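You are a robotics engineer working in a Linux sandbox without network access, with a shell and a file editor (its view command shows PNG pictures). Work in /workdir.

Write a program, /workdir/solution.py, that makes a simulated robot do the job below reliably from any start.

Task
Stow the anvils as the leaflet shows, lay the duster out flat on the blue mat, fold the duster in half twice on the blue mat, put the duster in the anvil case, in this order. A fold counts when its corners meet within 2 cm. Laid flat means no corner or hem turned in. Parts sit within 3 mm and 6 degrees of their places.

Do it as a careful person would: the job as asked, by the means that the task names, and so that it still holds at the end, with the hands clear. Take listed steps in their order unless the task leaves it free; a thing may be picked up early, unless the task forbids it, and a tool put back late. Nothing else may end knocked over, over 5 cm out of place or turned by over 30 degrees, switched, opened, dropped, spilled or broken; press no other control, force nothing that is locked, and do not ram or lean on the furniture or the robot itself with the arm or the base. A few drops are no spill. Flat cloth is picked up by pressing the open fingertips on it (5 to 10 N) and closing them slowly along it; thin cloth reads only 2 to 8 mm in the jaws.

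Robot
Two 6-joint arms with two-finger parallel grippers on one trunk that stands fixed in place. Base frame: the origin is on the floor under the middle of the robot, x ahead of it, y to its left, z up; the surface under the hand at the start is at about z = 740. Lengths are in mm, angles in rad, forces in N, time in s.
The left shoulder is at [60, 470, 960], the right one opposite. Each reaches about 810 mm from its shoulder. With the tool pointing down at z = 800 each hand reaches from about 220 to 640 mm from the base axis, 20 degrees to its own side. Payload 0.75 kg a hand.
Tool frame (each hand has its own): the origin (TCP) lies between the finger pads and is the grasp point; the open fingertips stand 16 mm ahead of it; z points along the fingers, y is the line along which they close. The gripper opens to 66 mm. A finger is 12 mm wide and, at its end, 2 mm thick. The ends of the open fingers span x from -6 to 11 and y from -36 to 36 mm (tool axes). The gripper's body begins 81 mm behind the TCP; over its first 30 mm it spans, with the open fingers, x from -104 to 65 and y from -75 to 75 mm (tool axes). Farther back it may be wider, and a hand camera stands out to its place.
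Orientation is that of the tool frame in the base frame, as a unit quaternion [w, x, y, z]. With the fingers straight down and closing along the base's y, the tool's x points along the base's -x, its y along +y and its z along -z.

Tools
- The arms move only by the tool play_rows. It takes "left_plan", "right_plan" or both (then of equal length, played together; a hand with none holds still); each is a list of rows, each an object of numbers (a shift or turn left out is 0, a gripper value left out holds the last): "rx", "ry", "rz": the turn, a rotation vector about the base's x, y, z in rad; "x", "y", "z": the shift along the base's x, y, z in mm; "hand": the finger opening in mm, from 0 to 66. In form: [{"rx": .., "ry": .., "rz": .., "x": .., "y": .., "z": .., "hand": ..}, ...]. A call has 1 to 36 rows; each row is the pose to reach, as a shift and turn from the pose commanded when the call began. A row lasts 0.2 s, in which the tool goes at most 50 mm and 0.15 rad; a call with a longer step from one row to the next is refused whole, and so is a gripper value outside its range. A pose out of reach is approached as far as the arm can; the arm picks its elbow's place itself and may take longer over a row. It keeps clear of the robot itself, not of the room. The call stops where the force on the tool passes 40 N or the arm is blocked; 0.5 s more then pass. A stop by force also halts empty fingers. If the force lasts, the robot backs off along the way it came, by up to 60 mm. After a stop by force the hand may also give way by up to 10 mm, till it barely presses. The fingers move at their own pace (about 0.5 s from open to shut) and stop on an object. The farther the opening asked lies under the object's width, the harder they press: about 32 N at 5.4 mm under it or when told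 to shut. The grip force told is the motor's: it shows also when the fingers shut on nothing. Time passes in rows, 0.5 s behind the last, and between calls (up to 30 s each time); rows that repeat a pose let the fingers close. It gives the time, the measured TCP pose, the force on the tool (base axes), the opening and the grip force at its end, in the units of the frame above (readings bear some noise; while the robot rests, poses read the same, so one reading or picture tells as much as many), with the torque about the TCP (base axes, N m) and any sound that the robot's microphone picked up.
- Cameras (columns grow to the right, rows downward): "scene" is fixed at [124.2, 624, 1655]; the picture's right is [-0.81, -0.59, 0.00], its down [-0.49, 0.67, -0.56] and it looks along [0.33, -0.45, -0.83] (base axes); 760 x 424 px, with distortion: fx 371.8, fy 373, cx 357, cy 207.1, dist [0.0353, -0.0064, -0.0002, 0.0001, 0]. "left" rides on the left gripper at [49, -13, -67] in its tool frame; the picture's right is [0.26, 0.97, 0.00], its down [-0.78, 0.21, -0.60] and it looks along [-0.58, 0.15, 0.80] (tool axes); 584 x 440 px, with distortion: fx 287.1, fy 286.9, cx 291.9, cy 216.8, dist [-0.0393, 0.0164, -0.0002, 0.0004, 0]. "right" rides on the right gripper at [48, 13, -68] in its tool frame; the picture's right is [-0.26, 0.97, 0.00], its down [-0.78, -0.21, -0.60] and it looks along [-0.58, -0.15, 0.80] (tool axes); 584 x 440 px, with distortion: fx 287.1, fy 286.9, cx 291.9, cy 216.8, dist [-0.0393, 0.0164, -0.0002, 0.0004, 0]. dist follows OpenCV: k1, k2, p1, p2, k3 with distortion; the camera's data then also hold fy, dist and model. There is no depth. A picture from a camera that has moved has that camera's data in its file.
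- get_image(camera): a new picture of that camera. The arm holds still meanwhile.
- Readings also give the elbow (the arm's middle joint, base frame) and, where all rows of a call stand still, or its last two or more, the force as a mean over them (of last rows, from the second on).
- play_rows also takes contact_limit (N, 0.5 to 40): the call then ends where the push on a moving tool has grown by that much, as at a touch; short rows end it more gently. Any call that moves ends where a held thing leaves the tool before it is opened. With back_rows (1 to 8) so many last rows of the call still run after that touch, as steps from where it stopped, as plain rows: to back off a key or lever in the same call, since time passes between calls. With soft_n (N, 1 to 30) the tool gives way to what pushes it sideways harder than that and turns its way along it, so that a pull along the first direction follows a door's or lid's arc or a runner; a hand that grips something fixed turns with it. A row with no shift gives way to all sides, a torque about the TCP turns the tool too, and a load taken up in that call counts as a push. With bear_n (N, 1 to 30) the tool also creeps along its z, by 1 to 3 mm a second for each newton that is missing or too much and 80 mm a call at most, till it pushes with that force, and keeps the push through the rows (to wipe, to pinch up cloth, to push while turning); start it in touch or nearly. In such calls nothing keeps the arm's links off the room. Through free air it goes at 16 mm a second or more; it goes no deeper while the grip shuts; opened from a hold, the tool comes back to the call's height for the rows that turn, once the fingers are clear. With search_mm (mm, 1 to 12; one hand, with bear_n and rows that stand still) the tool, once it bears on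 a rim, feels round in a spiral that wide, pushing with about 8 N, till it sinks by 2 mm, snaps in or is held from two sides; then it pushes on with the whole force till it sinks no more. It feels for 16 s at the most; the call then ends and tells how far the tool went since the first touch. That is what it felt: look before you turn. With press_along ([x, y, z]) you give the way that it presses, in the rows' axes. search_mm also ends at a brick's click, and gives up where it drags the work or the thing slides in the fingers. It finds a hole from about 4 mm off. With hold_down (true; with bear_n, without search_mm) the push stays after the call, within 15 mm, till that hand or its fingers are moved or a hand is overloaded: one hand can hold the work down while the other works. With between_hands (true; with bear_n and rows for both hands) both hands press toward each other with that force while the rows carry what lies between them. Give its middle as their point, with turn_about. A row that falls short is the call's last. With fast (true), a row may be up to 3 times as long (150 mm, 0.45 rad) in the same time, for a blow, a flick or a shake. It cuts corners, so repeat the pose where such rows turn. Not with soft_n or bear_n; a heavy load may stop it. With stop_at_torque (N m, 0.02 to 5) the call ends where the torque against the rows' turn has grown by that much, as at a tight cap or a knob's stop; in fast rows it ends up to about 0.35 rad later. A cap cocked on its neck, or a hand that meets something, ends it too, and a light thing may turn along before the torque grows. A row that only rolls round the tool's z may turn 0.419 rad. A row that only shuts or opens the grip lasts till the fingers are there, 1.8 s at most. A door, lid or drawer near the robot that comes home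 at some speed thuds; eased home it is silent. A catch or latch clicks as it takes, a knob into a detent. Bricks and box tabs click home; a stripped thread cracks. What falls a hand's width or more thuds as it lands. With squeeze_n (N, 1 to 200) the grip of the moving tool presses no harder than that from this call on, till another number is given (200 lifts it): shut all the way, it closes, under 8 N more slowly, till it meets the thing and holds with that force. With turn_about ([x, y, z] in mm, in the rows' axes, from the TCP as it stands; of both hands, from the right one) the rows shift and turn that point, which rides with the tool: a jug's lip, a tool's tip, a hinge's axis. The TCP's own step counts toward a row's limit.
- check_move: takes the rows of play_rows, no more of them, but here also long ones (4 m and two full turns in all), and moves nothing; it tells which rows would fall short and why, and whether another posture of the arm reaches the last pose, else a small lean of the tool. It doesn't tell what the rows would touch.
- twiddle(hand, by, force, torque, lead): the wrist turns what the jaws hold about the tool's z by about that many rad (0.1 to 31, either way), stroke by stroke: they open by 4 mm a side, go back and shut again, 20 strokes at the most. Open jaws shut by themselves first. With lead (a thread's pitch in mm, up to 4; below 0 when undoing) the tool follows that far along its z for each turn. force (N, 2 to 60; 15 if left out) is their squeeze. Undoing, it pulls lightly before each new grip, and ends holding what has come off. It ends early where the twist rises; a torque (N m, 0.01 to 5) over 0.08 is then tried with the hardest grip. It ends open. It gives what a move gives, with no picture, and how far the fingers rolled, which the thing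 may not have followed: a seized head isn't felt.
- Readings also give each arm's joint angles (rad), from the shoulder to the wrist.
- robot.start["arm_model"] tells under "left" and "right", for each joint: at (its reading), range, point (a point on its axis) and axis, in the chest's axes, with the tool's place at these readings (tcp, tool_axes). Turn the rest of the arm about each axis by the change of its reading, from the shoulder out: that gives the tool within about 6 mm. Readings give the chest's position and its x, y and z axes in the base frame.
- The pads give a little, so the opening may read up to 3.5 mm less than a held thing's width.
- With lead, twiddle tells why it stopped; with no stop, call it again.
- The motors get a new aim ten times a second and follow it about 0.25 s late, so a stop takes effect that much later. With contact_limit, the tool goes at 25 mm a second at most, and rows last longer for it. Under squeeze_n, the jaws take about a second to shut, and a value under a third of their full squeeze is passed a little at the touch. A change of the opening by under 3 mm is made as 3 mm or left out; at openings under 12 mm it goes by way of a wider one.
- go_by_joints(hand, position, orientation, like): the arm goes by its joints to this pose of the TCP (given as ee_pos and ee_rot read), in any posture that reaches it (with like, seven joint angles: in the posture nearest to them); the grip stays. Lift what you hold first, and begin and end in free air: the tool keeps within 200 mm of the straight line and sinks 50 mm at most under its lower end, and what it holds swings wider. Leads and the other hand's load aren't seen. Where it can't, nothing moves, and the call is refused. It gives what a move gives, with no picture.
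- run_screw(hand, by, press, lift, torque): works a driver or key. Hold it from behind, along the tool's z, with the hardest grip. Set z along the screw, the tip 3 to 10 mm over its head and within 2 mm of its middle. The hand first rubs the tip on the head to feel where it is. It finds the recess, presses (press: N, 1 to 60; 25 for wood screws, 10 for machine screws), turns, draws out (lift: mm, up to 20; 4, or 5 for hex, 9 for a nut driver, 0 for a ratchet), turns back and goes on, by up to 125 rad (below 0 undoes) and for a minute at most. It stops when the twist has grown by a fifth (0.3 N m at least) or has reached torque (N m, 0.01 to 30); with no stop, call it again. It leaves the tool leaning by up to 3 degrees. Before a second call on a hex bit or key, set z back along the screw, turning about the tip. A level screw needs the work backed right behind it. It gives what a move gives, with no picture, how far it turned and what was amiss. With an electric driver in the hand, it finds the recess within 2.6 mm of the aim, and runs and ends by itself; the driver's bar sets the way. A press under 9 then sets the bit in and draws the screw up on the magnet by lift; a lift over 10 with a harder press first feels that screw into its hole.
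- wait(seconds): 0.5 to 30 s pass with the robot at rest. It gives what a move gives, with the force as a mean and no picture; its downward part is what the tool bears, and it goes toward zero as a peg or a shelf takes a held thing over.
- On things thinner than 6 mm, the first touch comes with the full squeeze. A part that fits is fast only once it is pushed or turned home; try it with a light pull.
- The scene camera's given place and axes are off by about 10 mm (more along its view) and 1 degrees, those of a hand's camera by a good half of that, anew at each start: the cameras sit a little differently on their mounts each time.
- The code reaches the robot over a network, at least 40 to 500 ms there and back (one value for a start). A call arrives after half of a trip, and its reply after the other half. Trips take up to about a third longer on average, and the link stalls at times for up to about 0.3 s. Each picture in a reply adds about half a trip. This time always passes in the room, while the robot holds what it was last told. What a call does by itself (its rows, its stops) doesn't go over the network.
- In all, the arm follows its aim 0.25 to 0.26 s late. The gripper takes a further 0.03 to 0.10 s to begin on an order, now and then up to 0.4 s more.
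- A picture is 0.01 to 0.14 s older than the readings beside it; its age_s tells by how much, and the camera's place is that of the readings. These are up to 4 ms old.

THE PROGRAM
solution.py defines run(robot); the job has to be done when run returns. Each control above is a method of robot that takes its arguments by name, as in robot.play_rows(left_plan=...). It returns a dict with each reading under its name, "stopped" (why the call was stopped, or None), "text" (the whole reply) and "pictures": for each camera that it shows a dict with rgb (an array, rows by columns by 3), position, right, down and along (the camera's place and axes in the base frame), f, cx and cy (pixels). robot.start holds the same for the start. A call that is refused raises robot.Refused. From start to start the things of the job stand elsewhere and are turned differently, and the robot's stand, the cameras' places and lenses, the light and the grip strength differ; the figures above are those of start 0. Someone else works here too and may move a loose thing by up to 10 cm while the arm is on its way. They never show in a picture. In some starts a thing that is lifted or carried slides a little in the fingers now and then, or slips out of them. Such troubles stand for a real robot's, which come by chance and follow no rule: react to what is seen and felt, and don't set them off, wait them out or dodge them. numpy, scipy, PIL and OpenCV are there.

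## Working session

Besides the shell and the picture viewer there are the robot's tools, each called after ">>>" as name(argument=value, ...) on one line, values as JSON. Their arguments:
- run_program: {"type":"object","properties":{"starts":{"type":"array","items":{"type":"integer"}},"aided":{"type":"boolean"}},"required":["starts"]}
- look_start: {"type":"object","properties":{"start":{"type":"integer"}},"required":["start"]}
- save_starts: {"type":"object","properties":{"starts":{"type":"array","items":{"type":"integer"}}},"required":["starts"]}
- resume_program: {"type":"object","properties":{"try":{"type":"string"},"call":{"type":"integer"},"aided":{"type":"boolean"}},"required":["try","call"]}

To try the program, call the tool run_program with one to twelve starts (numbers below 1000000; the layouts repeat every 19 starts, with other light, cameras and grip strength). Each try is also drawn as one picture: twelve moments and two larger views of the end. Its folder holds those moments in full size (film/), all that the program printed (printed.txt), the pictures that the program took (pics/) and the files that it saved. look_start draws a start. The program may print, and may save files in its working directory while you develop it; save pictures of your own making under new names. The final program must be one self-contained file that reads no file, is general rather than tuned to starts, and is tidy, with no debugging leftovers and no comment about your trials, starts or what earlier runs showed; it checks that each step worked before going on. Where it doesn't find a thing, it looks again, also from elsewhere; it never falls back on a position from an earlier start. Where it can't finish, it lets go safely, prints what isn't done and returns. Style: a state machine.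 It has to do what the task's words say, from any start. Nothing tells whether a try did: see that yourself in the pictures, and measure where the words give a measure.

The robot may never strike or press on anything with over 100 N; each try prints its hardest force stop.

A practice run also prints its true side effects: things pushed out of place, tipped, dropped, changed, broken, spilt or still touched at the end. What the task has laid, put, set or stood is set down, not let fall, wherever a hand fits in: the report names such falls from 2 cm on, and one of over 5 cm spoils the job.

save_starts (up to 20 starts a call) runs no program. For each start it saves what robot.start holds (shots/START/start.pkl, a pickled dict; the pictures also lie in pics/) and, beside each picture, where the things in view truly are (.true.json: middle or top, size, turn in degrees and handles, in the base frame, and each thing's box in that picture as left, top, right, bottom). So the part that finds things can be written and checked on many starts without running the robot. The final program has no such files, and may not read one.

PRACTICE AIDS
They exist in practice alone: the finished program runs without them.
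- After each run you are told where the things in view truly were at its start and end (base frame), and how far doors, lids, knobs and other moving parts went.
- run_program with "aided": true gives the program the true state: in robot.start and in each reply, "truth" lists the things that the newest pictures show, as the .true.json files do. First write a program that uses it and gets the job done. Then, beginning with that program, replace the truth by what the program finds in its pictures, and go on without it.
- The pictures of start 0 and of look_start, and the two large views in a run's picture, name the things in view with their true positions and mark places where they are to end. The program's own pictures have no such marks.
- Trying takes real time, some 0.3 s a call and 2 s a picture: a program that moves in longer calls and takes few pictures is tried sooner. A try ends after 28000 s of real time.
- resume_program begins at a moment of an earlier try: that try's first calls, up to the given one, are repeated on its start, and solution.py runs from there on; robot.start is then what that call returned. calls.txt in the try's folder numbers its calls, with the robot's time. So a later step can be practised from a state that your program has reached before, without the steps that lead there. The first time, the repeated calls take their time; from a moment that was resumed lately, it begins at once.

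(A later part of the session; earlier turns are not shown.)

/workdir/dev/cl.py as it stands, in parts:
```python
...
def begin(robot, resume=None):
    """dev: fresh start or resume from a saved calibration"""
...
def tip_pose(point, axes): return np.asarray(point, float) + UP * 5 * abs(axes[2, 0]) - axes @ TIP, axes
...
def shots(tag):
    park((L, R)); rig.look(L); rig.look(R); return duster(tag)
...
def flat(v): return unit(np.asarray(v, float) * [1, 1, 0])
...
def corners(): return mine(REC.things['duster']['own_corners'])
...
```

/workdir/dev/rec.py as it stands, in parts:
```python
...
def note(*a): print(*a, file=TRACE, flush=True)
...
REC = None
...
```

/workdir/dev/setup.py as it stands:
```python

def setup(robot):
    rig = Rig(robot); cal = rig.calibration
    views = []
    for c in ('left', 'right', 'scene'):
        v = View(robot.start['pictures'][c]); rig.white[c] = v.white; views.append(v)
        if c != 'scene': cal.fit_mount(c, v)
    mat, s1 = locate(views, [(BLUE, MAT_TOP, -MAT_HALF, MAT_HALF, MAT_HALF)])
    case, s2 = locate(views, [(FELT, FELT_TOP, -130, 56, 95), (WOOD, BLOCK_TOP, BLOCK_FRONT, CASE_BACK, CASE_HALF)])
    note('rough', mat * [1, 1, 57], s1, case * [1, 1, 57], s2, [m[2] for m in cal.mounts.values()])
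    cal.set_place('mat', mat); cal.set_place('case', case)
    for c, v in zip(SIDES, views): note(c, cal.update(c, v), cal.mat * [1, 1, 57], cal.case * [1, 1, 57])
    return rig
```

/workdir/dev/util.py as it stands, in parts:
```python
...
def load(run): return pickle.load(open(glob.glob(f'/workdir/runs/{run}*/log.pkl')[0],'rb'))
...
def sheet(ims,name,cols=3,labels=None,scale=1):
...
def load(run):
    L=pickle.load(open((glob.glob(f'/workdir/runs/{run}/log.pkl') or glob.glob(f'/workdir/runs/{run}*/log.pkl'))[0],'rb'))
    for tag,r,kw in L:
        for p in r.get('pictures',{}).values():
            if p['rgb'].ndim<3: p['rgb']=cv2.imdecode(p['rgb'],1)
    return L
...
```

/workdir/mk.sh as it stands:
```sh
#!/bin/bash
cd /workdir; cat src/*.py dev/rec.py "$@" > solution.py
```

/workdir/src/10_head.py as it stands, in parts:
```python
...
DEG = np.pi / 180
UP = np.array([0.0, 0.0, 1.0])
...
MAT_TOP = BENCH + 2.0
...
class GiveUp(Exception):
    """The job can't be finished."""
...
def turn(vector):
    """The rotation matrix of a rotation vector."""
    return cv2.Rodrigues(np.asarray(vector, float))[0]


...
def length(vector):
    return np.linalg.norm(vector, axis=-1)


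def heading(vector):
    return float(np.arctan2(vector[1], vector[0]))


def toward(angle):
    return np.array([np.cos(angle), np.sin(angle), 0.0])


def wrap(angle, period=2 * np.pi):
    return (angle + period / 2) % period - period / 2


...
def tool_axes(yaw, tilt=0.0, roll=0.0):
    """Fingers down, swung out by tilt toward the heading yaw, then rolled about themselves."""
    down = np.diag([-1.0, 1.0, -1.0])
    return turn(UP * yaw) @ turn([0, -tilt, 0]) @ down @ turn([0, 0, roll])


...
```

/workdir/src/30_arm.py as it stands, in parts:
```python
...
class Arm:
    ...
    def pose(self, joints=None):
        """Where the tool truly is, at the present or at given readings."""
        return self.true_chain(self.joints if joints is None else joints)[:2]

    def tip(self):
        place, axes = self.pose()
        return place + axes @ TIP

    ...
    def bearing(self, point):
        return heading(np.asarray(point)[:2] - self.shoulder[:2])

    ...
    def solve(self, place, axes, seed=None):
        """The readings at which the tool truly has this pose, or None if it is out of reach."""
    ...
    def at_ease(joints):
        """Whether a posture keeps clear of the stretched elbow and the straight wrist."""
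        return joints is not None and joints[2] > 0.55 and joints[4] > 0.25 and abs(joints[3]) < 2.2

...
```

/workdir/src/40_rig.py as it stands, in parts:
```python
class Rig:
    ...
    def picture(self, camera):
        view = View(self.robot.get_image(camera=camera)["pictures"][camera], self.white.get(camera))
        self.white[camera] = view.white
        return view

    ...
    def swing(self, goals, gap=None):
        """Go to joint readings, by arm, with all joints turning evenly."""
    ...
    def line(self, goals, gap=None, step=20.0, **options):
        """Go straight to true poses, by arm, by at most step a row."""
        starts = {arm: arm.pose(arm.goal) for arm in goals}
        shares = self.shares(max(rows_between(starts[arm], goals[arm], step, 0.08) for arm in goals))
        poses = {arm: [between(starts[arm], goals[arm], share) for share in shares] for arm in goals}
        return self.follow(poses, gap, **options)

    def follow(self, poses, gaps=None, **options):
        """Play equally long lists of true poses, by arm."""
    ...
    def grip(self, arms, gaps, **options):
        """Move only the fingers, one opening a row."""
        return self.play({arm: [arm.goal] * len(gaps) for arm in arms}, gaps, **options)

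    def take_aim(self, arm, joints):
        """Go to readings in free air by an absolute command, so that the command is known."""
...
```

View /workdir/tmp/a.png

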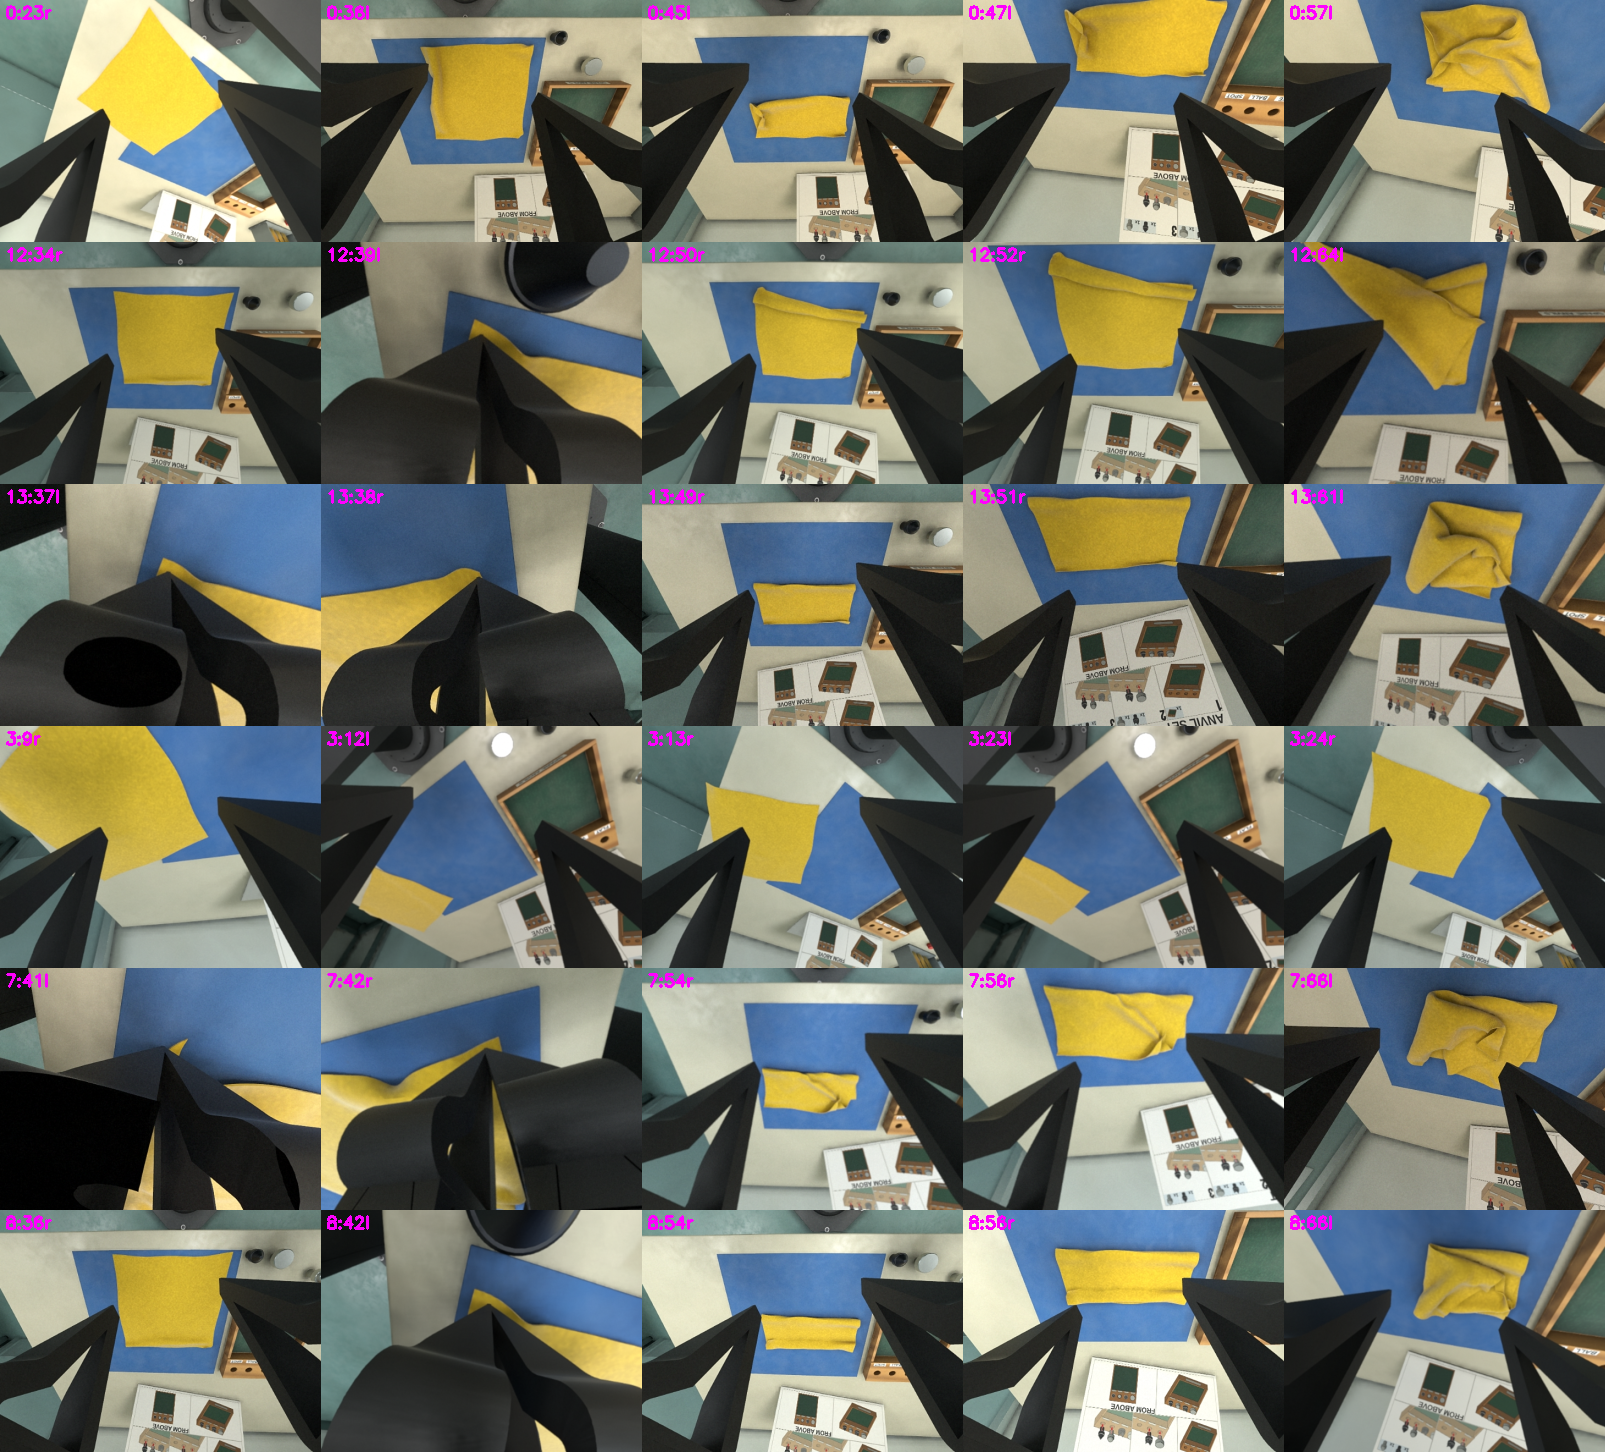

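```bash
cd /workdir && cat > zoom.py <<'E'
import sys; sys.path.insert(0,'/workdir/dev')
from util import *
# zoom.py run size cols start:n ...
ims=[];lab=[];S=int(sys.argv[2]);Ls={}
for a in sys.argv[4:]:
    s,ns=a.split(':')
    L=load(f'{sys.argv[1]}_start{s}')
    for n in ns.split(','):
        im=list(L[int(n)][1]['pictures'].values())[0]['rgb']; f=im.astype(float)+4
        m=(f[...,2]/f[...,1]<0.5)&(f[...,1]>70)&(f[...,0]/f[...,1]<1.35)
        k,l,st,_=cv2.connectedComponentsWithStats(m.astype(np.uint8)); x,y,w,h,_=st[1+st[1:,4].argmax()]
        sc=max(w,h*1.25)*1.12/S
        ims.append(cv2.warpAffine(im,np.array([[sc,0,x+w/2-S/2*sc],[0,sc,y+h/2-S*0.4*sc]]),(S,int(S*.8)),flags=cv2.WARP_INVERSE_MAP|cv2.INTER_CUBIC)); lab.append(f'{s}:{n}')
sheet(ims,'/workdir/tmp/a.png',int(sys.argv[3]),lab)
E
python3 zoom.py 014 560 3 12:34 8:36,56 13:51 0:47 7:56
```

```text
(no output)
```

View /workdir/tmp/a.png

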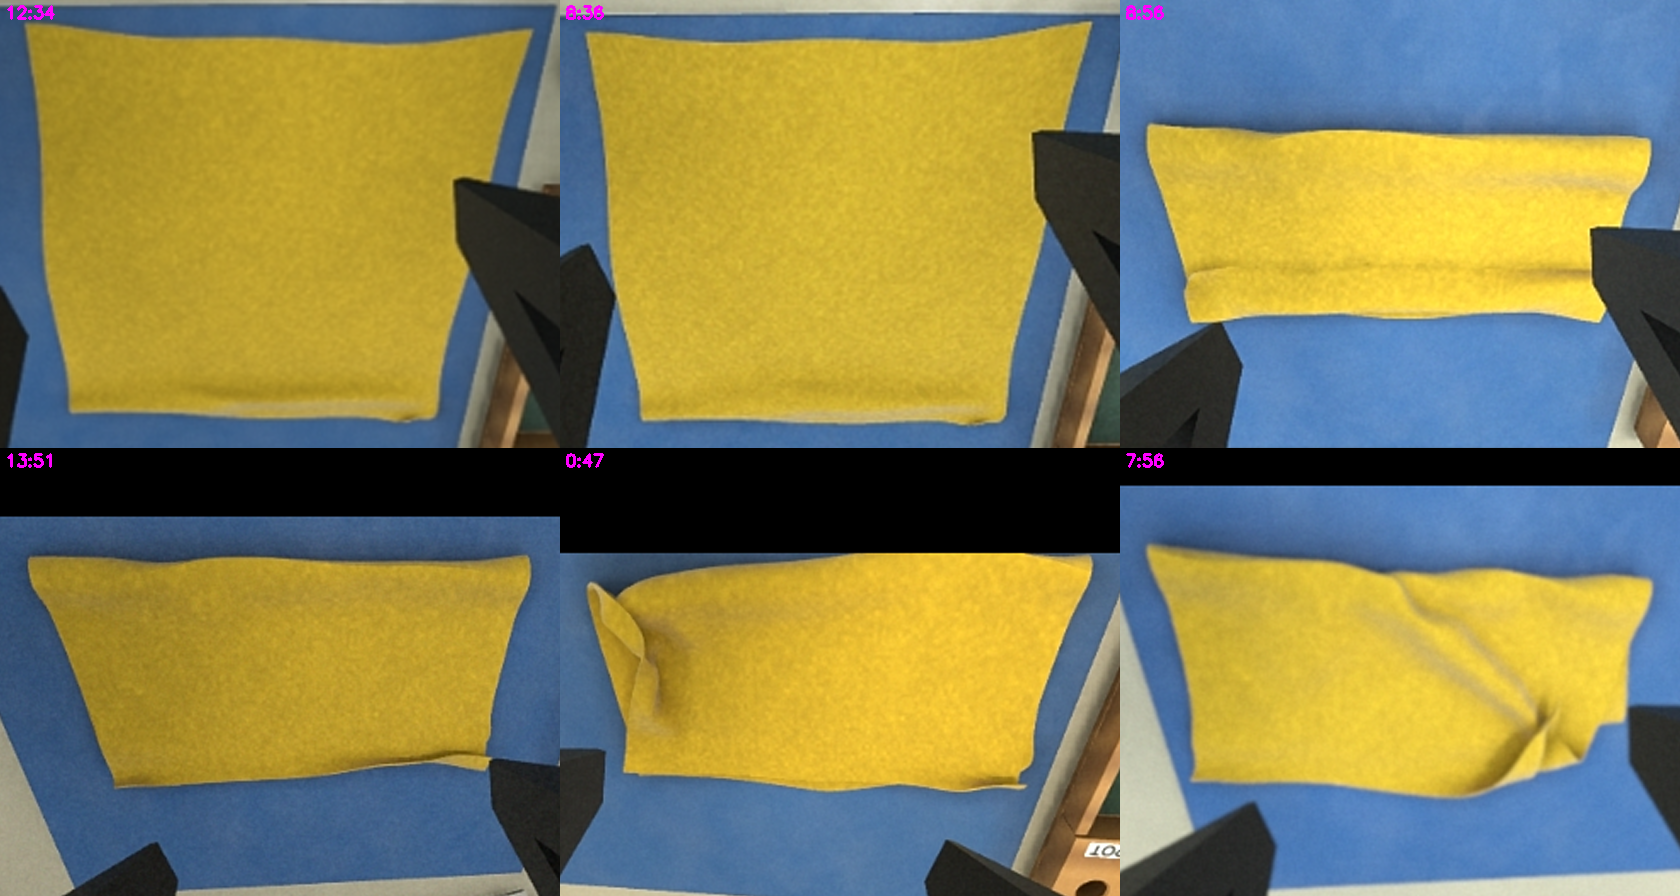

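```bash
cd /workdir && cat >> dev/cl.py <<'E'
def toe_pose(point, n, axes, gap):
    """pose with the outer finger's tip at point; n points into the cloth"""
    y = axes[:, 1] * np.sign(axes[:, 1] @ n)
    return tip_pose(point + y * gap / 2 + UP * 2 * abs(y[2]), axes)
def scoop_axes(a, p, n, lam, gap):
    b = a.bearing(p); yaw = b + wrap(heading(n) + np.pi / 2 - b, np.pi)
    for tilt in np.arange(0, 40, 3) * DEG:
        f = lambda l, tilt=tilt: turn(np.cross(n, UP) * l) @ tool_axes(yaw, tilt)
        qs = [a.solve(*toe_pose(p + d * n + UP * z, n, f(l), gap)) for l in lam for d, z in ((0, 0), (0, 60))]
        if all(a.at_ease(q) and q[2] > 0.65 for q in qs): return f
    raise GiveUp(f'reach {a.side} {p}')
def scoop(G, lam=(6, 12), opening=36, push=12, rows=4, press=5, first=0):
    """G: arm -> (toe point, n)"""
    lam = np.array(lam) * DEG; F = {a: scoop_axes(a, p, n, lam, opening) for a, (p, n) in G.items()}
    P = lambda a, z, s=0, d=0: toe_pose(G[a][0] + UP * z + G[a][1] * (push * s + d), G[a][1], F[a](lam[0] + (lam[1] - lam[0]) * s), opening * (1 - s))
    for a in G:
        if not a.aim_known: rig.swing({a: a.solve(*P(a, 80))}); rig.take_aim(a, a.solve(*P(a, 80)))
    rig.swing({a: a.solve(*P(a, 50)) for a in G}, gap=opening)
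    for a in G: a.press = 2
    Z = {a: 1 for a in G}
    rig.line({a: P(a, 1) for a in G}, step=10)
    for k in range(5):
        weak = [a for a in G if a.force[2] - 3.5 < press - 1]
        if not weak: break
        for a in weak: a.press += press - (a.force[2] - 3.5); Z[a] -= 1
        rig.follow({a: [P(a, Z[a])] for a in weak})
    T = {a: (a.pose()[0] - P(a, 0)[0], a.force[2], a.press) for a in G}; t = REC.last['clock']
    S = [(0, d) for d in np.arange(5, first + 1, 5)] + [(s, first) for s in np.r_[np.arange(1, rows + 1) / rows, 1, 1]]
    ok = rig.follow({a: [P(a, Z[a], *s) for s in S] for a in G}, [opening * (1 - s[0]) for s in S])
    for a in G: a.press = 0; note('   pinch', a.side, 'err', T[a][0], 'f %.1f ff %.1f' % T[a][1:], 'end', a.pose()[0] - P(a, 0, 1, first)[0], 'f', a.force[2], 't %.1f' % (REC.last['clock'] - t), 'GAP', a.gap)
    return [a for a in G if a.gap < 0.8 or not ok]
def shift(arms, d, **k): return rig.line({a: (a.pose(a.goal)[0] + d, a.pose(a.goal)[1]) for a in arms}, **k)
E
cat > dev/e8.py <<'E'
VAR = dict(a=dict(lam=(6, 14), opening=32, push=12), b=dict(lam=(12, 18), opening=28, push=14), c=dict(lam=(22, 22), opening=24, push=18), d=dict(lam=(48, 48), opening=16, push=3, first=25, rows=2))
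def main(robot):
    begin(robot); C = shots('start'); k = int(abs(robot.things['duster']['centre'][0]))
    for i, j in ((3, 0), (0, 3), (1, 0), (2, 3), (0, 1), (3, 2), (1, 2), (2, 1)):
        C = corners()
        if C[i][2] < 740 or C[i][1] < cal.mat[1] - 440 or C[i][0] < 272: continue
        k += 1; v = 'abcd'[k % 4]
        e = flat(C[j] - C[i]); n = np.cross(UP, e); n *= np.sign(n @ (C.mean(0) - C[i]))
        if v == 'd' and (C[i][0] < 330 or n @ toward(R.bearing(C[i])) < 0): v = 'abc'[k % 3]; k -= 1
        p = C[i] - 6 * n + 13 * e; p[2] = MAT_TOP - 2 * (p[1] < cal.mat[1] - 200)
        try: scoop({R: (p, n)}, **VAR[v])
        except GiveUp as x: note(x); continue
        g1 = R.gap; shift([R], UP * 45); g2 = R.gap; rig.picture('right'); m = REC.n(); lifted = corners()[i] - R.tip()
        shift([R], -UP * 25 - 15 * (n + e)); rig.grip([R], [50]); shift([R], UP * 70 - 10 * n); rig.picture('right')
        C2 = corners(); t = REC.things['duster']
        note('RESULT', v, 'DCBA'[i], 'gaps', g1, g2, 'tip rel', np.array([lifted @ n, lifted @ e, lifted[2]]), 'diag %.0f -> %.0f' % (length(C[i] - C[i - 2]), length(C2[i] - C2[i - 2])), 'z %.0f' % C2[i][2], t['top_z'], t['lies_open'], R.aim_known, 'pics', m, REC.n())
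E
./mk.sh dev/setup.py dev/cl.py dev/e8.py
```

```text
(no output)
```

>>> run_program(starts=[0,5,10,12,15,16], aided=true)

```text
start 0: the program ran to its end; ended at 70 s after 48 calls; force stops 0; side effects: none; picture: runs/015_start0/film.png
truly, at the start (base frame, mm): flat anvil middle [343.0, 333.0, 760.0], turned -102.0 degrees; vee anvil middle [315.0, 492.0, 763.0], turned 25.0 degrees; ball anvil middle [454.0, 553.0, 765.0], turned -93.0 degrees; spot anvil middle [284.0, 243.0, 767.0], turned -85.0 degrees; duster middle [484.0, -240.0, 741.0], its own corners [[300.0, -336.0, 741.0], [569.0, -420.0, 742.0], [658.0, -151.0, 743.0], [390.0, -67.0, 743.0]], 100% lying open; blue mat top [485.0, 25.0, 742.0], turned -90.0 degrees; anvil case top [488.0, 345.0, 748.0], turned -90.0 degrees; anvil case middle [525.0, 345.0, 760.0], turned -90.0 degrees
truly, at the end (base frame, mm): flat anvil middle [343.0, 333.0, 760.0], turned -102.0 degrees; vee anvil middle [315.0, 492.0, 763.0], turned 25.0 degrees; ball anvil middle [454.0, 553.0, 765.0], turned -93.0 degrees; spot anvil middle [284.0, 243.0, 767.0], turned -85.0 degrees; duster middle [484.0, -240.0, 741.0], its own corners [[302.0, -333.0, 741.0], [569.0, -420.0, 742.0], [658.0, -151.0, 743.0], [391.0, -70.0, 743.0]], 100% lying open; blue mat top [485.0, 25.0, 742.0], turned -90.0 degrees; anvil case top [488.0, 345.0, 748.0], turned -90.0 degrees; anvil case middle [525.0, 345.0, 760.0], turned -90.0 degrees
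n.py", line 682, in follow
    raise GiveUp(f"a pose is out of the {arm.side} arm's reach")
<run_path>.GiveUp: a pose is out of the right arm's reach

real 103 s, cpu 2 s

start 5: the program ran to its end; ended at 98 s after 56 calls; force stops 0; side effects: none; picture: runs/015_start5/film.png
truly, at the start (base frame, mm): flat anvil middle [332.0, 171.0, 760.0], turned -62.0 degrees; vee anvil middle [402.0, 380.0, 763.0], turned 86.0 degrees; ball anvil middle [464.0, 398.0, 765.0], turned 91.0 degrees; spot anvil middle [292.0, 108.0, 767.0], turned -96.0 degrees; duster middle [427.0, -396.0, 741.0], its own corners [[284.0, -545.0, 741.0], [565.0, -539.0, 742.0], [565.0, -256.0, 743.0], [284.0, -261.0, 743.0]], 100% lying open; blue mat top [485.0, -125.0, 742.0], turned -90.0 degrees; anvil case top [488.0, 195.0, 748.0], turned -90.0 degrees; anvil case middle [525.0, 195.0, 760.0], turned -90.0 degrees; leaflet middle [801.0, 82.0, 873.0], turned -88.0 degrees
truly, at the end (base frame, mm): flat anvil middle [332.0, 171.0, 760.0], turned -62.0 degrees; vee anvil middle [402.0, 380.0, 763.0], turned 86.0 degrees; ball anvil middle [464.0, 398.0, 765.0], turned 91.0 degrees; spot anvil middle [292.0, 108.0, 767.0], turned -96.0 degrees; duster middle [395.0, -369.0, 742.0], its own corners [[257.0, -522.0, 741.0], [536.0, -506.0, 741.0], [521.0, -228.0, 744.0], [258.0, -247.0, 741.0]], 100% lying open; blue mat top [485.0, -125.0, 742.0], turned -90.0 degrees; anvil case top [488.0, 195.0, 748.0], turned -90.0 degrees; anvil case middle [525.0, 195.0, 760.0], turned -90.0 degrees; leaflet middle [801.0, 82.0, 873.0], turned -88.0 degrees
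n.py", line 682, in follow
    raise GiveUp(f"a pose is out of the {arm.side} arm's reach")
<run_path>.GiveUp: a pose is out of the right arm's reach

real 158 s, cpu 2 s

start 10: the program ran to its end; ended at 43 s after 27 calls; force stops 0; side effects: none; picture: runs/015_start10/film.png
truly, at the start (base frame, mm): flat anvil middle [314.0, 291.0, 760.0], turned 90.0 degrees; vee anvil middle [487.0, 513.0, 763.0], turned -97.0 degrees; ball anvil middle [331.0, 349.0, 765.0], turned -163.0 degrees; spot anvil middle [402.0, 444.0, 767.0], turned 95.0 degrees; duster middle [520.0, -275.0, 741.0], its own corners [[395.0, -440.0, 741.0], [674.0, -402.0, 742.0], [641.0, -121.0, 743.0], [362.0, -158.0, 743.0]], 100% lying open; blue mat top [485.0, -25.0, 742.0], turned -90.0 degrees; anvil case top [488.0, 295.0, 748.0], turned -90.0 degrees; anvil case middle [525.0, 295.0, 760.0], turned -90.0 degrees
truly, at the end (base frame, mm): flat anvil middle [314.0, 291.0, 760.0], turned 90.0 degrees; vee anvil middle [487.0, 513.0, 763.0], turned -97.0 degrees; ball anvil middle [331.0, 349.0, 765.0], turned -163.0 degrees; spot anvil middle [402.0, 444.0, 767.0], turned 95.0 degrees; duster middle [520.0, -275.0, 741.0], its own corners [[396.0, -440.0, 741.0], [674.0, -401.0, 742.0], [641.0, -121.0, 743.0], [366.0, -161.0, 743.0]], 100% lying open; blue mat top [485.0, -25.0, 742.0], turned -90.0 degrees; anvil case top [488.0, 295.0, 748.0], turned -90.0 degrees; anvil case middle [525.0, 295.0, 760.0], turned -90.0 degrees; leaflet middle [850.0, 13.0, 873.0], turned -80.0 degrees
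n.py", line 682, in follow
    raise GiveUp(f"a pose is out of the {arm.side} arm's reach")
<run_path>.GiveUp: a pose is out of the right arm's reach

real 52 s, cpu 2 s

start 12: the program ran to its end; ended at 66 s after 38 calls; force stops 0; side effects: ac cloth is still touched; picture: runs/015_start12/film.png
truly, at the start (base frame, mm): flat anvil middle [311.0, 203.0, 760.0], turned -113.0 degrees; vee anvil middle [361.0, 377.0, 763.0], turned -47.0 degrees; ball anvil middle [484.0, 415.0, 765.0], turned 87.0 degrees; spot anvil middle [315.0, 99.0, 767.0], turned -71.0 degrees; duster middle [481.0, -409.0, 741.0], its own corners [[334.0, -554.0, 741.0], [616.0, -556.0, 742.0], [623.0, -273.0, 743.0], [341.0, -270.0, 743.0]], 100% lying open; blue mat top [485.0, -125.0, 742.0], turned -90.0 degrees; anvil case top [488.0, 195.0, 748.0], turned -90.0 degrees; anvil case middle [525.0, 195.0, 760.0], turned -90.0 degrees
truly, at the end (base frame, mm): flat anvil middle [311.0, 203.0, 760.0], turned -113.0 degrees; vee anvil middle [361.0, 377.0, 763.0], turned -47.0 degrees; ball anvil middle [484.0, 415.0, 765.0], turned 87.0 degrees; spot anvil middle [315.0, 99.0, 767.0], turned -71.0 degrees; duster middle [512.0, -433.0, 746.0], its own corners [[363.0, -573.0, 740.0], [644.0, -576.0, 746.0], [648.0, -326.0, 792.0], [383.0, -291.0, 743.0]], 97% lying open; blue mat top [485.0, -125.0, 742.0], turned -90.0 degrees; anvil case top [488.0, 195.0, 748.0], turned -90.0 degrees; leaflet middle [879.0, -22.0, 873.0], turned -107.0 degrees; anvil case middle [525.0, 195.0, 760.0], turned -90.0 degrees
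n.py", line 682, in follow
    raise GiveUp(f"a pose is out of the {arm.side} arm's reach")
<run_path>.GiveUp: a pose is out of the right arm's reach

real 116 s, cpu 2 s

start 15: the program ran to its end; ended at 40 s after 27 calls; force stops 0; side effects: ac cloth is still touched; picture: runs/015_start15/film.png
truly, at the start (base frame, mm): flat anvil middle [382.0, 478.0, 760.0], turned -124.0 degrees; vee anvil middle [306.0, 382.0, 763.0], turned -98.0 degrees; ball anvil middle [312.0, 297.0, 765.0], turned -10.0 degrees; spot anvil middle [345.0, 242.0, 767.0], turned -94.0 degrees; duster middle [437.0, -294.0, 741.0], its own corners [[254.0, -390.0, 741.0], [523.0, -475.0, 741.0], [613.0, -206.0, 743.0], [344.0, -121.0, 743.0]], 100% lying open; blue mat top [485.0, -25.0, 742.0], turned -90.0 degrees; anvil case top [488.0, 295.0, 748.0], turned -90.0 degrees; anvil case middle [525.0, 295.0, 760.0], turned -90.0 degrees
truly, at the end (base frame, mm): flat anvil middle [382.0, 478.0, 760.0], turned -124.0 degrees; vee anvil middle [306.0, 382.0, 763.0], turned -98.0 degrees; ball anvil middle [312.0, 297.0, 765.0], turned -10.0 degrees; spot anvil middle [345.0, 242.0, 767.0], turned -94.0 degrees; duster middle [440.0, -292.0, 744.0], its own corners [[258.0, -389.0, 741.0], [528.0, -470.0, 742.0], [608.0, -213.0, 783.0], [349.0, -120.0, 743.0]], 100% lying open; blue mat top [485.0, -25.0, 742.0], turned -90.0 degrees; anvil case top [488.0, 295.0, 748.0], turned -90.0 degrees; anvil case middle [525.0, 295.0, 760.0], turned -90.0 degrees; leaflet middle [884.0, 106.0, 873.0], turned -85.0 degrees
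n.py", line 682, in follow
    raise GiveUp(f"a pose is out of the {arm.side} arm's reach")
<run_path>.GiveUp: a pose is out of the right arm's reach

real 65 s, cpu 2 s

start 16: the program ran to its end; ended at 83 s after 55 calls; force stops 0; side effects: none; picture: runs/015_start16/film.png
truly, at the start (base frame, mm): flat anvil middle [348.0, 309.0, 760.0], turned -92.0 degrees; vee anvil middle [470.0, 465.0, 763.0], turned -107.0 degrees; ball anvil middle [310.0, 400.0, 765.0], turned -49.0 degrees; spot anvil middle [354.0, 219.0, 767.0], turned -111.0 degrees; duster middle [484.0, -308.0, 741.0], its own corners [[316.0, -428.0, 741.0], [594.0, -475.0, 741.0], [645.0, -196.0, 743.0], [368.0, -149.0, 743.0]], 100% lying open; blue mat top [485.0, -25.0, 742.0], turned -90.0 degrees; anvil case top [488.0, 295.0, 748.0], turned -90.0 degrees; anvil case middle [525.0, 295.0, 760.0], turned -90.0 degrees
truly, at the end (base frame, mm): flat anvil middle [348.0, 309.0, 760.0], turned -92.0 degrees; vee anvil middle [470.0, 465.0, 763.0], turned -107.0 degrees; ball anvil middle [310.0, 400.0, 765.0], turned -49.0 degrees; spot anvil middle [354.0, 219.0, 767.0], turned -111.0 degrees; duster middle [446.0, -348.0, 747.0], its own corners [[289.0, -425.0, 741.0], [562.0, -488.0, 747.0], [437.0, -357.0, 757.0], [403.0, -167.0, 743.0]], 65% lying open; blue mat top [485.0, -25.0, 742.0], turned -90.0 degrees; anvil case top [488.0, 295.0, 748.0], turned -90.0 degrees; anvil case middle [525.0, 295.0, 760.0], turned -90.0 degrees
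real 150 s, cpu 2 s
```

```bash
cd /workdir && grep RESULT runs/015*/trace.txt | sed 's/runs.015_start//; s/.trace.txt:RESULT//' | sort -k2,3 | tee tmp/r.txt; grep -h 'play_rows\|Error\|GiveUp' runs/015*/trace.txt | cut -c1-120;  grep -h 'pinch' runs/015*/trace.txt | head -12
```

```text
5 a A gaps 8.2 2.1 tip rel [ -1.4 -10.1  -4.5] diag 395 -> 382 z 741 752.0 1.0 True pics 20 24
12 a C gaps 1.8 1.8 tip rel [ -3.6 -11.4  14. ] diag 395 -> 390 z 723 745.0 1.0 True pics 29 33
0 b A gaps 0.0 0.0 tip rel [ -5.8 -11.  -47.3] diag 396 -> 394 z 743 744.0 1.0 True pics 18 22
10 b A gaps 0.0 0.0 tip rel [ -4.8  -8.6 -46.4] diag 396 -> 392 z 743 744.0 1.0 True pics 18 22
16 b A gaps 0.0 0.0 tip rel [ -2.7 -13.5 -46.2] diag 360 -> 361 z 743 783.0 0.65 True pics 42 46
16 b A gaps 0.0 0.0 tip rel [ -4.4  -8.9 -44. ] diag 397 -> 393 z 743 744.0 1.0 True pics 19 23
16 b B gaps 0.0 0.0 tip rel [  3.5 -18.1 -32.7] diag 164 -> 164 z 757 781.0 0.65 True pics 51 55
5 b C gaps 0.0 0.0 tip rel [ -5.5 -13.1 -45.4] diag 382 -> 381 z 742 752.0 1.0 True pics 29 33
0 b D gaps 0.0 0.0 tip rel [ -6.4 -15.8 -46.1] diag 400 -> 400 z 741 744.0 1.0 True pics 37 41
16 b D gaps 0.0 0.0 tip rel [ -4.5 -37.8 -45.3] diag 403 -> 162 z 741 781.0 0.65 True pics 33 37
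12 c A gaps 0.0 0.0 tip rel [-11.9 -12.3 -44.8] diag 397 -> 395 z 743 744.0 1.0 True pics 19 23
15 c A gaps 0.0 0.0 tip rel [-10.3 -11.9 -46.1] diag 397 -> 394 z 743 744.0 1.0 True pics 18 22
5 c B gaps 0.0 0.0 tip rel [ -9.1 -13.2 -46.4] diag 400 -> 398 z 743 752.0 1.0 True pics 38 42
5 c C gaps 0.0 0.0 tip rel [ -8.5 -11.1 -47. ] diag 381 -> 380 z 741 752.0 1.0 True pics 47 51
0 c D gaps 0.0 0.0 tip rel [-10.5 -10.9 -44.4] diag 403 -> 400 z 741 744.0 1.0 True pics 28 32
    raise GiveUp(f"a pose is out of the {arm.side} arm's reach")
<run_path>.GiveUp: a pose is out of the right arm's reach
    raise GiveUp(f"a pose is out of the {arm.side} arm's reach")
<run_path>.GiveUp: a pose is out of the right arm's reach
    raise GiveUp(f"a pose is out of the {arm.side} arm's reach")
<run_path>.GiveUp: a pose is out of the right arm's reach
    raise GiveUp(f"a pose is out of the {arm.side} arm's reach")
<run_path>.GiveUp: a pose is out of the right arm's reach
    raise GiveUp(f"a pose is out of the {arm.side} arm's reach")
<run_path>.GiveUp: a pose is out of the right arm's reach
   pinch right err [-1.1  0.3  1.4] f 7.9 ff 2.0 end [-0.8  1.3  2.4] f 8.1 t 1.8 GAP 0.0
   pinch right err [-0.6 -1.   1.1] f 16.6 ff 4.8 end [1.2 1.9 1.6] f 8.9 t 1.8 GAP 0.0
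   pinch right err [-1.9 -1.6  0.8] f 13.5 ff 2.0 end [-1.5 -0.6  1. ] f 4.6 t 1.8 GAP 0.0
   pinch right err [-2.1 -0.5  2.3] f 7.6 ff 2.0 end [-0.7  1.4  2.8] f 4.5 t 1.8 GAP 0.0
   pinch right err [-2.4 -1.1  1.4] f 10.6 ff 2.0 end [-0.4  0.2  2.1] f 0.0 t 1.9 GAP 0.0
   pinch right err [-2.2 -0.3  0.8] f 9.9 ff 2.0 end [0.2 0.6 1.9] f 5.2 t 1.9 GAP 0.0
   pinch right err [-1.7  0.   1. ] f 14.6 ff 5.8 end [-5.7  1.6  1.5] f 22.8 t 2.1 GAP 0.0
   pinch right err [-1.5 -0.2 -1.2] f 7.5 ff 6.7 end [ 1.2 -2.4  2.6] f 8.3 t 2.0 GAP 1.8
   pinch right err [-1.8  1.4  2.4] f 8.1 ff 2.0 end [ 1.6 -4.3  2.6] f 5.2 t 2.1 GAP 1.4
   pinch right err [-1.8 -2.3  1.8] f 10.8 ff 2.0 end [-1.1  2.9  2.5] f 7.5 t 1.8 GAP 0.0
   pinch right err [ 0.9 -0.2  2.1] f 7.6 ff 2.0 end [0.8 0.6 3.4] f 5.8 t 1.8 GAP 1.5
   pinch right err [-1.7 -0.6  1. ] f 10.1 ff 3.5 end [-1.7  0.6  1.7] f 9.7 t 1.8 GAP 0.0
```

```bash
cd /workdir && ls && ls dev src runs | head -150 && cat mk.sh && cat src/10_head.py
```

```text
dev
last.py
mk.sh
pics
runs
shots
show.py
solution.py
src
start0
tmp
tr.sh
zoom.py
dev:
base0.py
cl.py
e1.py
e2.py
e3.py
e4.py
e5.py
e6.py
e7.py
e8.py
e9.py
kin.py
rec.py
res.py
setup.py
util.py

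runs:
002_start0
003_start18
004_start1
004_start13
004_start8
006_start3
006_start6
007_start12
007_start13
007_start8
008_start0
008_start12
008_start13
008_start8
009_start0
009_start12
009_start13
009_start8
010_start0
010_start12
010_start13
010_start8
011_start0
011_start10
011_start12
011_start15
011_start16
011_start3
011_start5
011_start7
012_start0
012_start12
012_start13
012_start3
012_start7
012_start8
013_start0
013_start12
013_start13
013_start3
013_start7
013_start8
014_start0
014_start12
014_start13
014_start3
014_start7
014_start8
015_start0
015_start10
015_start12
015_start15
015_start16
015_start5

src:
10_head.py
20_view.py
30_arm.py
40_rig.py
#!/bin/bash
cd /workdir; cat src/*.py dev/rec.py "$@" > solution.py
"""Stow four anvils in their case, lay the duster flat, fold it twice and put it in the case.

The job is a state machine (class Job). Under it lie:
  View         one picture of a hand camera, with its colours sorted into classes
  Arm          kinematics of one arm, with its errors, sag and friction
  Calibration  a Kalman filter for the arms' errors and the places of mat and case
  Rig          moving and looking
Lengths are in mm, angles in rad, forces in N; places are in the base frame.
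"""

import cv2
import numpy as np
from scipy import ndimage
from scipy.spatial.transform import Rotation

SIDES = ("left", "right")
DEG = np.pi / 180
UP = np.array([0.0, 0.0, 1.0])

# The gripper, in its tool frame.
OPEN = 66.0
TIP = np.array([4.0, 0.0, 16.0])

# The bench and the things on it. The case's own x runs from its front wall to its holes.
BENCH = 740.0
MAT_HALF = 200.0
MAT_TOP = BENCH + 2.0
CASE_BACK, CASE_HALF = 138.0, 104.0
CASE_WALL = 8.0
BLOCK_FRONT = 58.0
BLOCK_TOP = BENCH + 40.0
WALL_TOP = BENCH + 36.0
FELT_TOP = BENCH + 8.0
HOLE_X, HOLE_RADIUS = 100.0, 9.8
HOLE_Y = {"flat": 75.0, "vee": 22.0, "ball": -28.0, "spot": -76.0}

# Colour classes of a picture, as bits.
PALE, BLUE, WOOD, FELT, YELLOW, DARK, LIT = 1, 2, 4, 8, 16, 32, 64


class GiveUp(Exception):
    """The job can't be finished."""


# ---------------------------------------------------------------- geometry


def turn(vector):
    """The rotation matrix of a rotation vector."""
    return cv2.Rodrigues(np.asarray(vector, float))[0]


def turn_of(matrix):
    """The rotation vector of a rotation matrix."""
    return Rotation.from_matrix(matrix).as_rotvec()


def unit(vector):
    return vector / (np.linalg.norm(vector, axis=-1, keepdims=True) + 1e-12)


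def length(vector):
    return np.linalg.norm(vector, axis=-1)


def heading(vector):
    return float(np.arctan2(vector[1], vector[0]))


def toward(angle):
    return np.array([np.cos(angle), np.sin(angle), 0.0])


def wrap(angle, period=2 * np.pi):
    return (angle + period / 2) % period - period / 2


def at_height(point, z):
    return np.array([point[0], point[1], z], float)


def tool_axes(yaw, tilt=0.0, roll=0.0):
    """Fingers down, swung out by tilt toward the heading yaw, then rolled about themselves."""
    down = np.diag([-1.0, 1.0, -1.0])
    return turn(UP * yaw) @ turn([0, -tilt, 0]) @ down @ turn([0, 0, roll])


def between(start, end, share):
    """The pose at a share of the way from one pose to another."""
    axes = turn(turn_of(end[1] @ start[1].T) * share) @ start[1]
    return start[0] + (end[0] - start[0]) * share, axes


def rows_between(start, end, shift, angle):
    """How many rows of at most this shift and angle lead from one pose to another."""
    return max(length(end[0] - start[0]) / shift, length(turn_of(end[1] @ start[1].T)) / angle)


def to_base(place, points):
    """Points of a thing's own frame in the base frame; place is its x, y and yaw."""
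    return np.asarray(points, float) @ turn(UP * place[2]).T + at_height(place, 0)


def to_own(place, points):
    return (np.asarray(points, float) - at_height(place, 0)) @ turn(UP * place[2])
```

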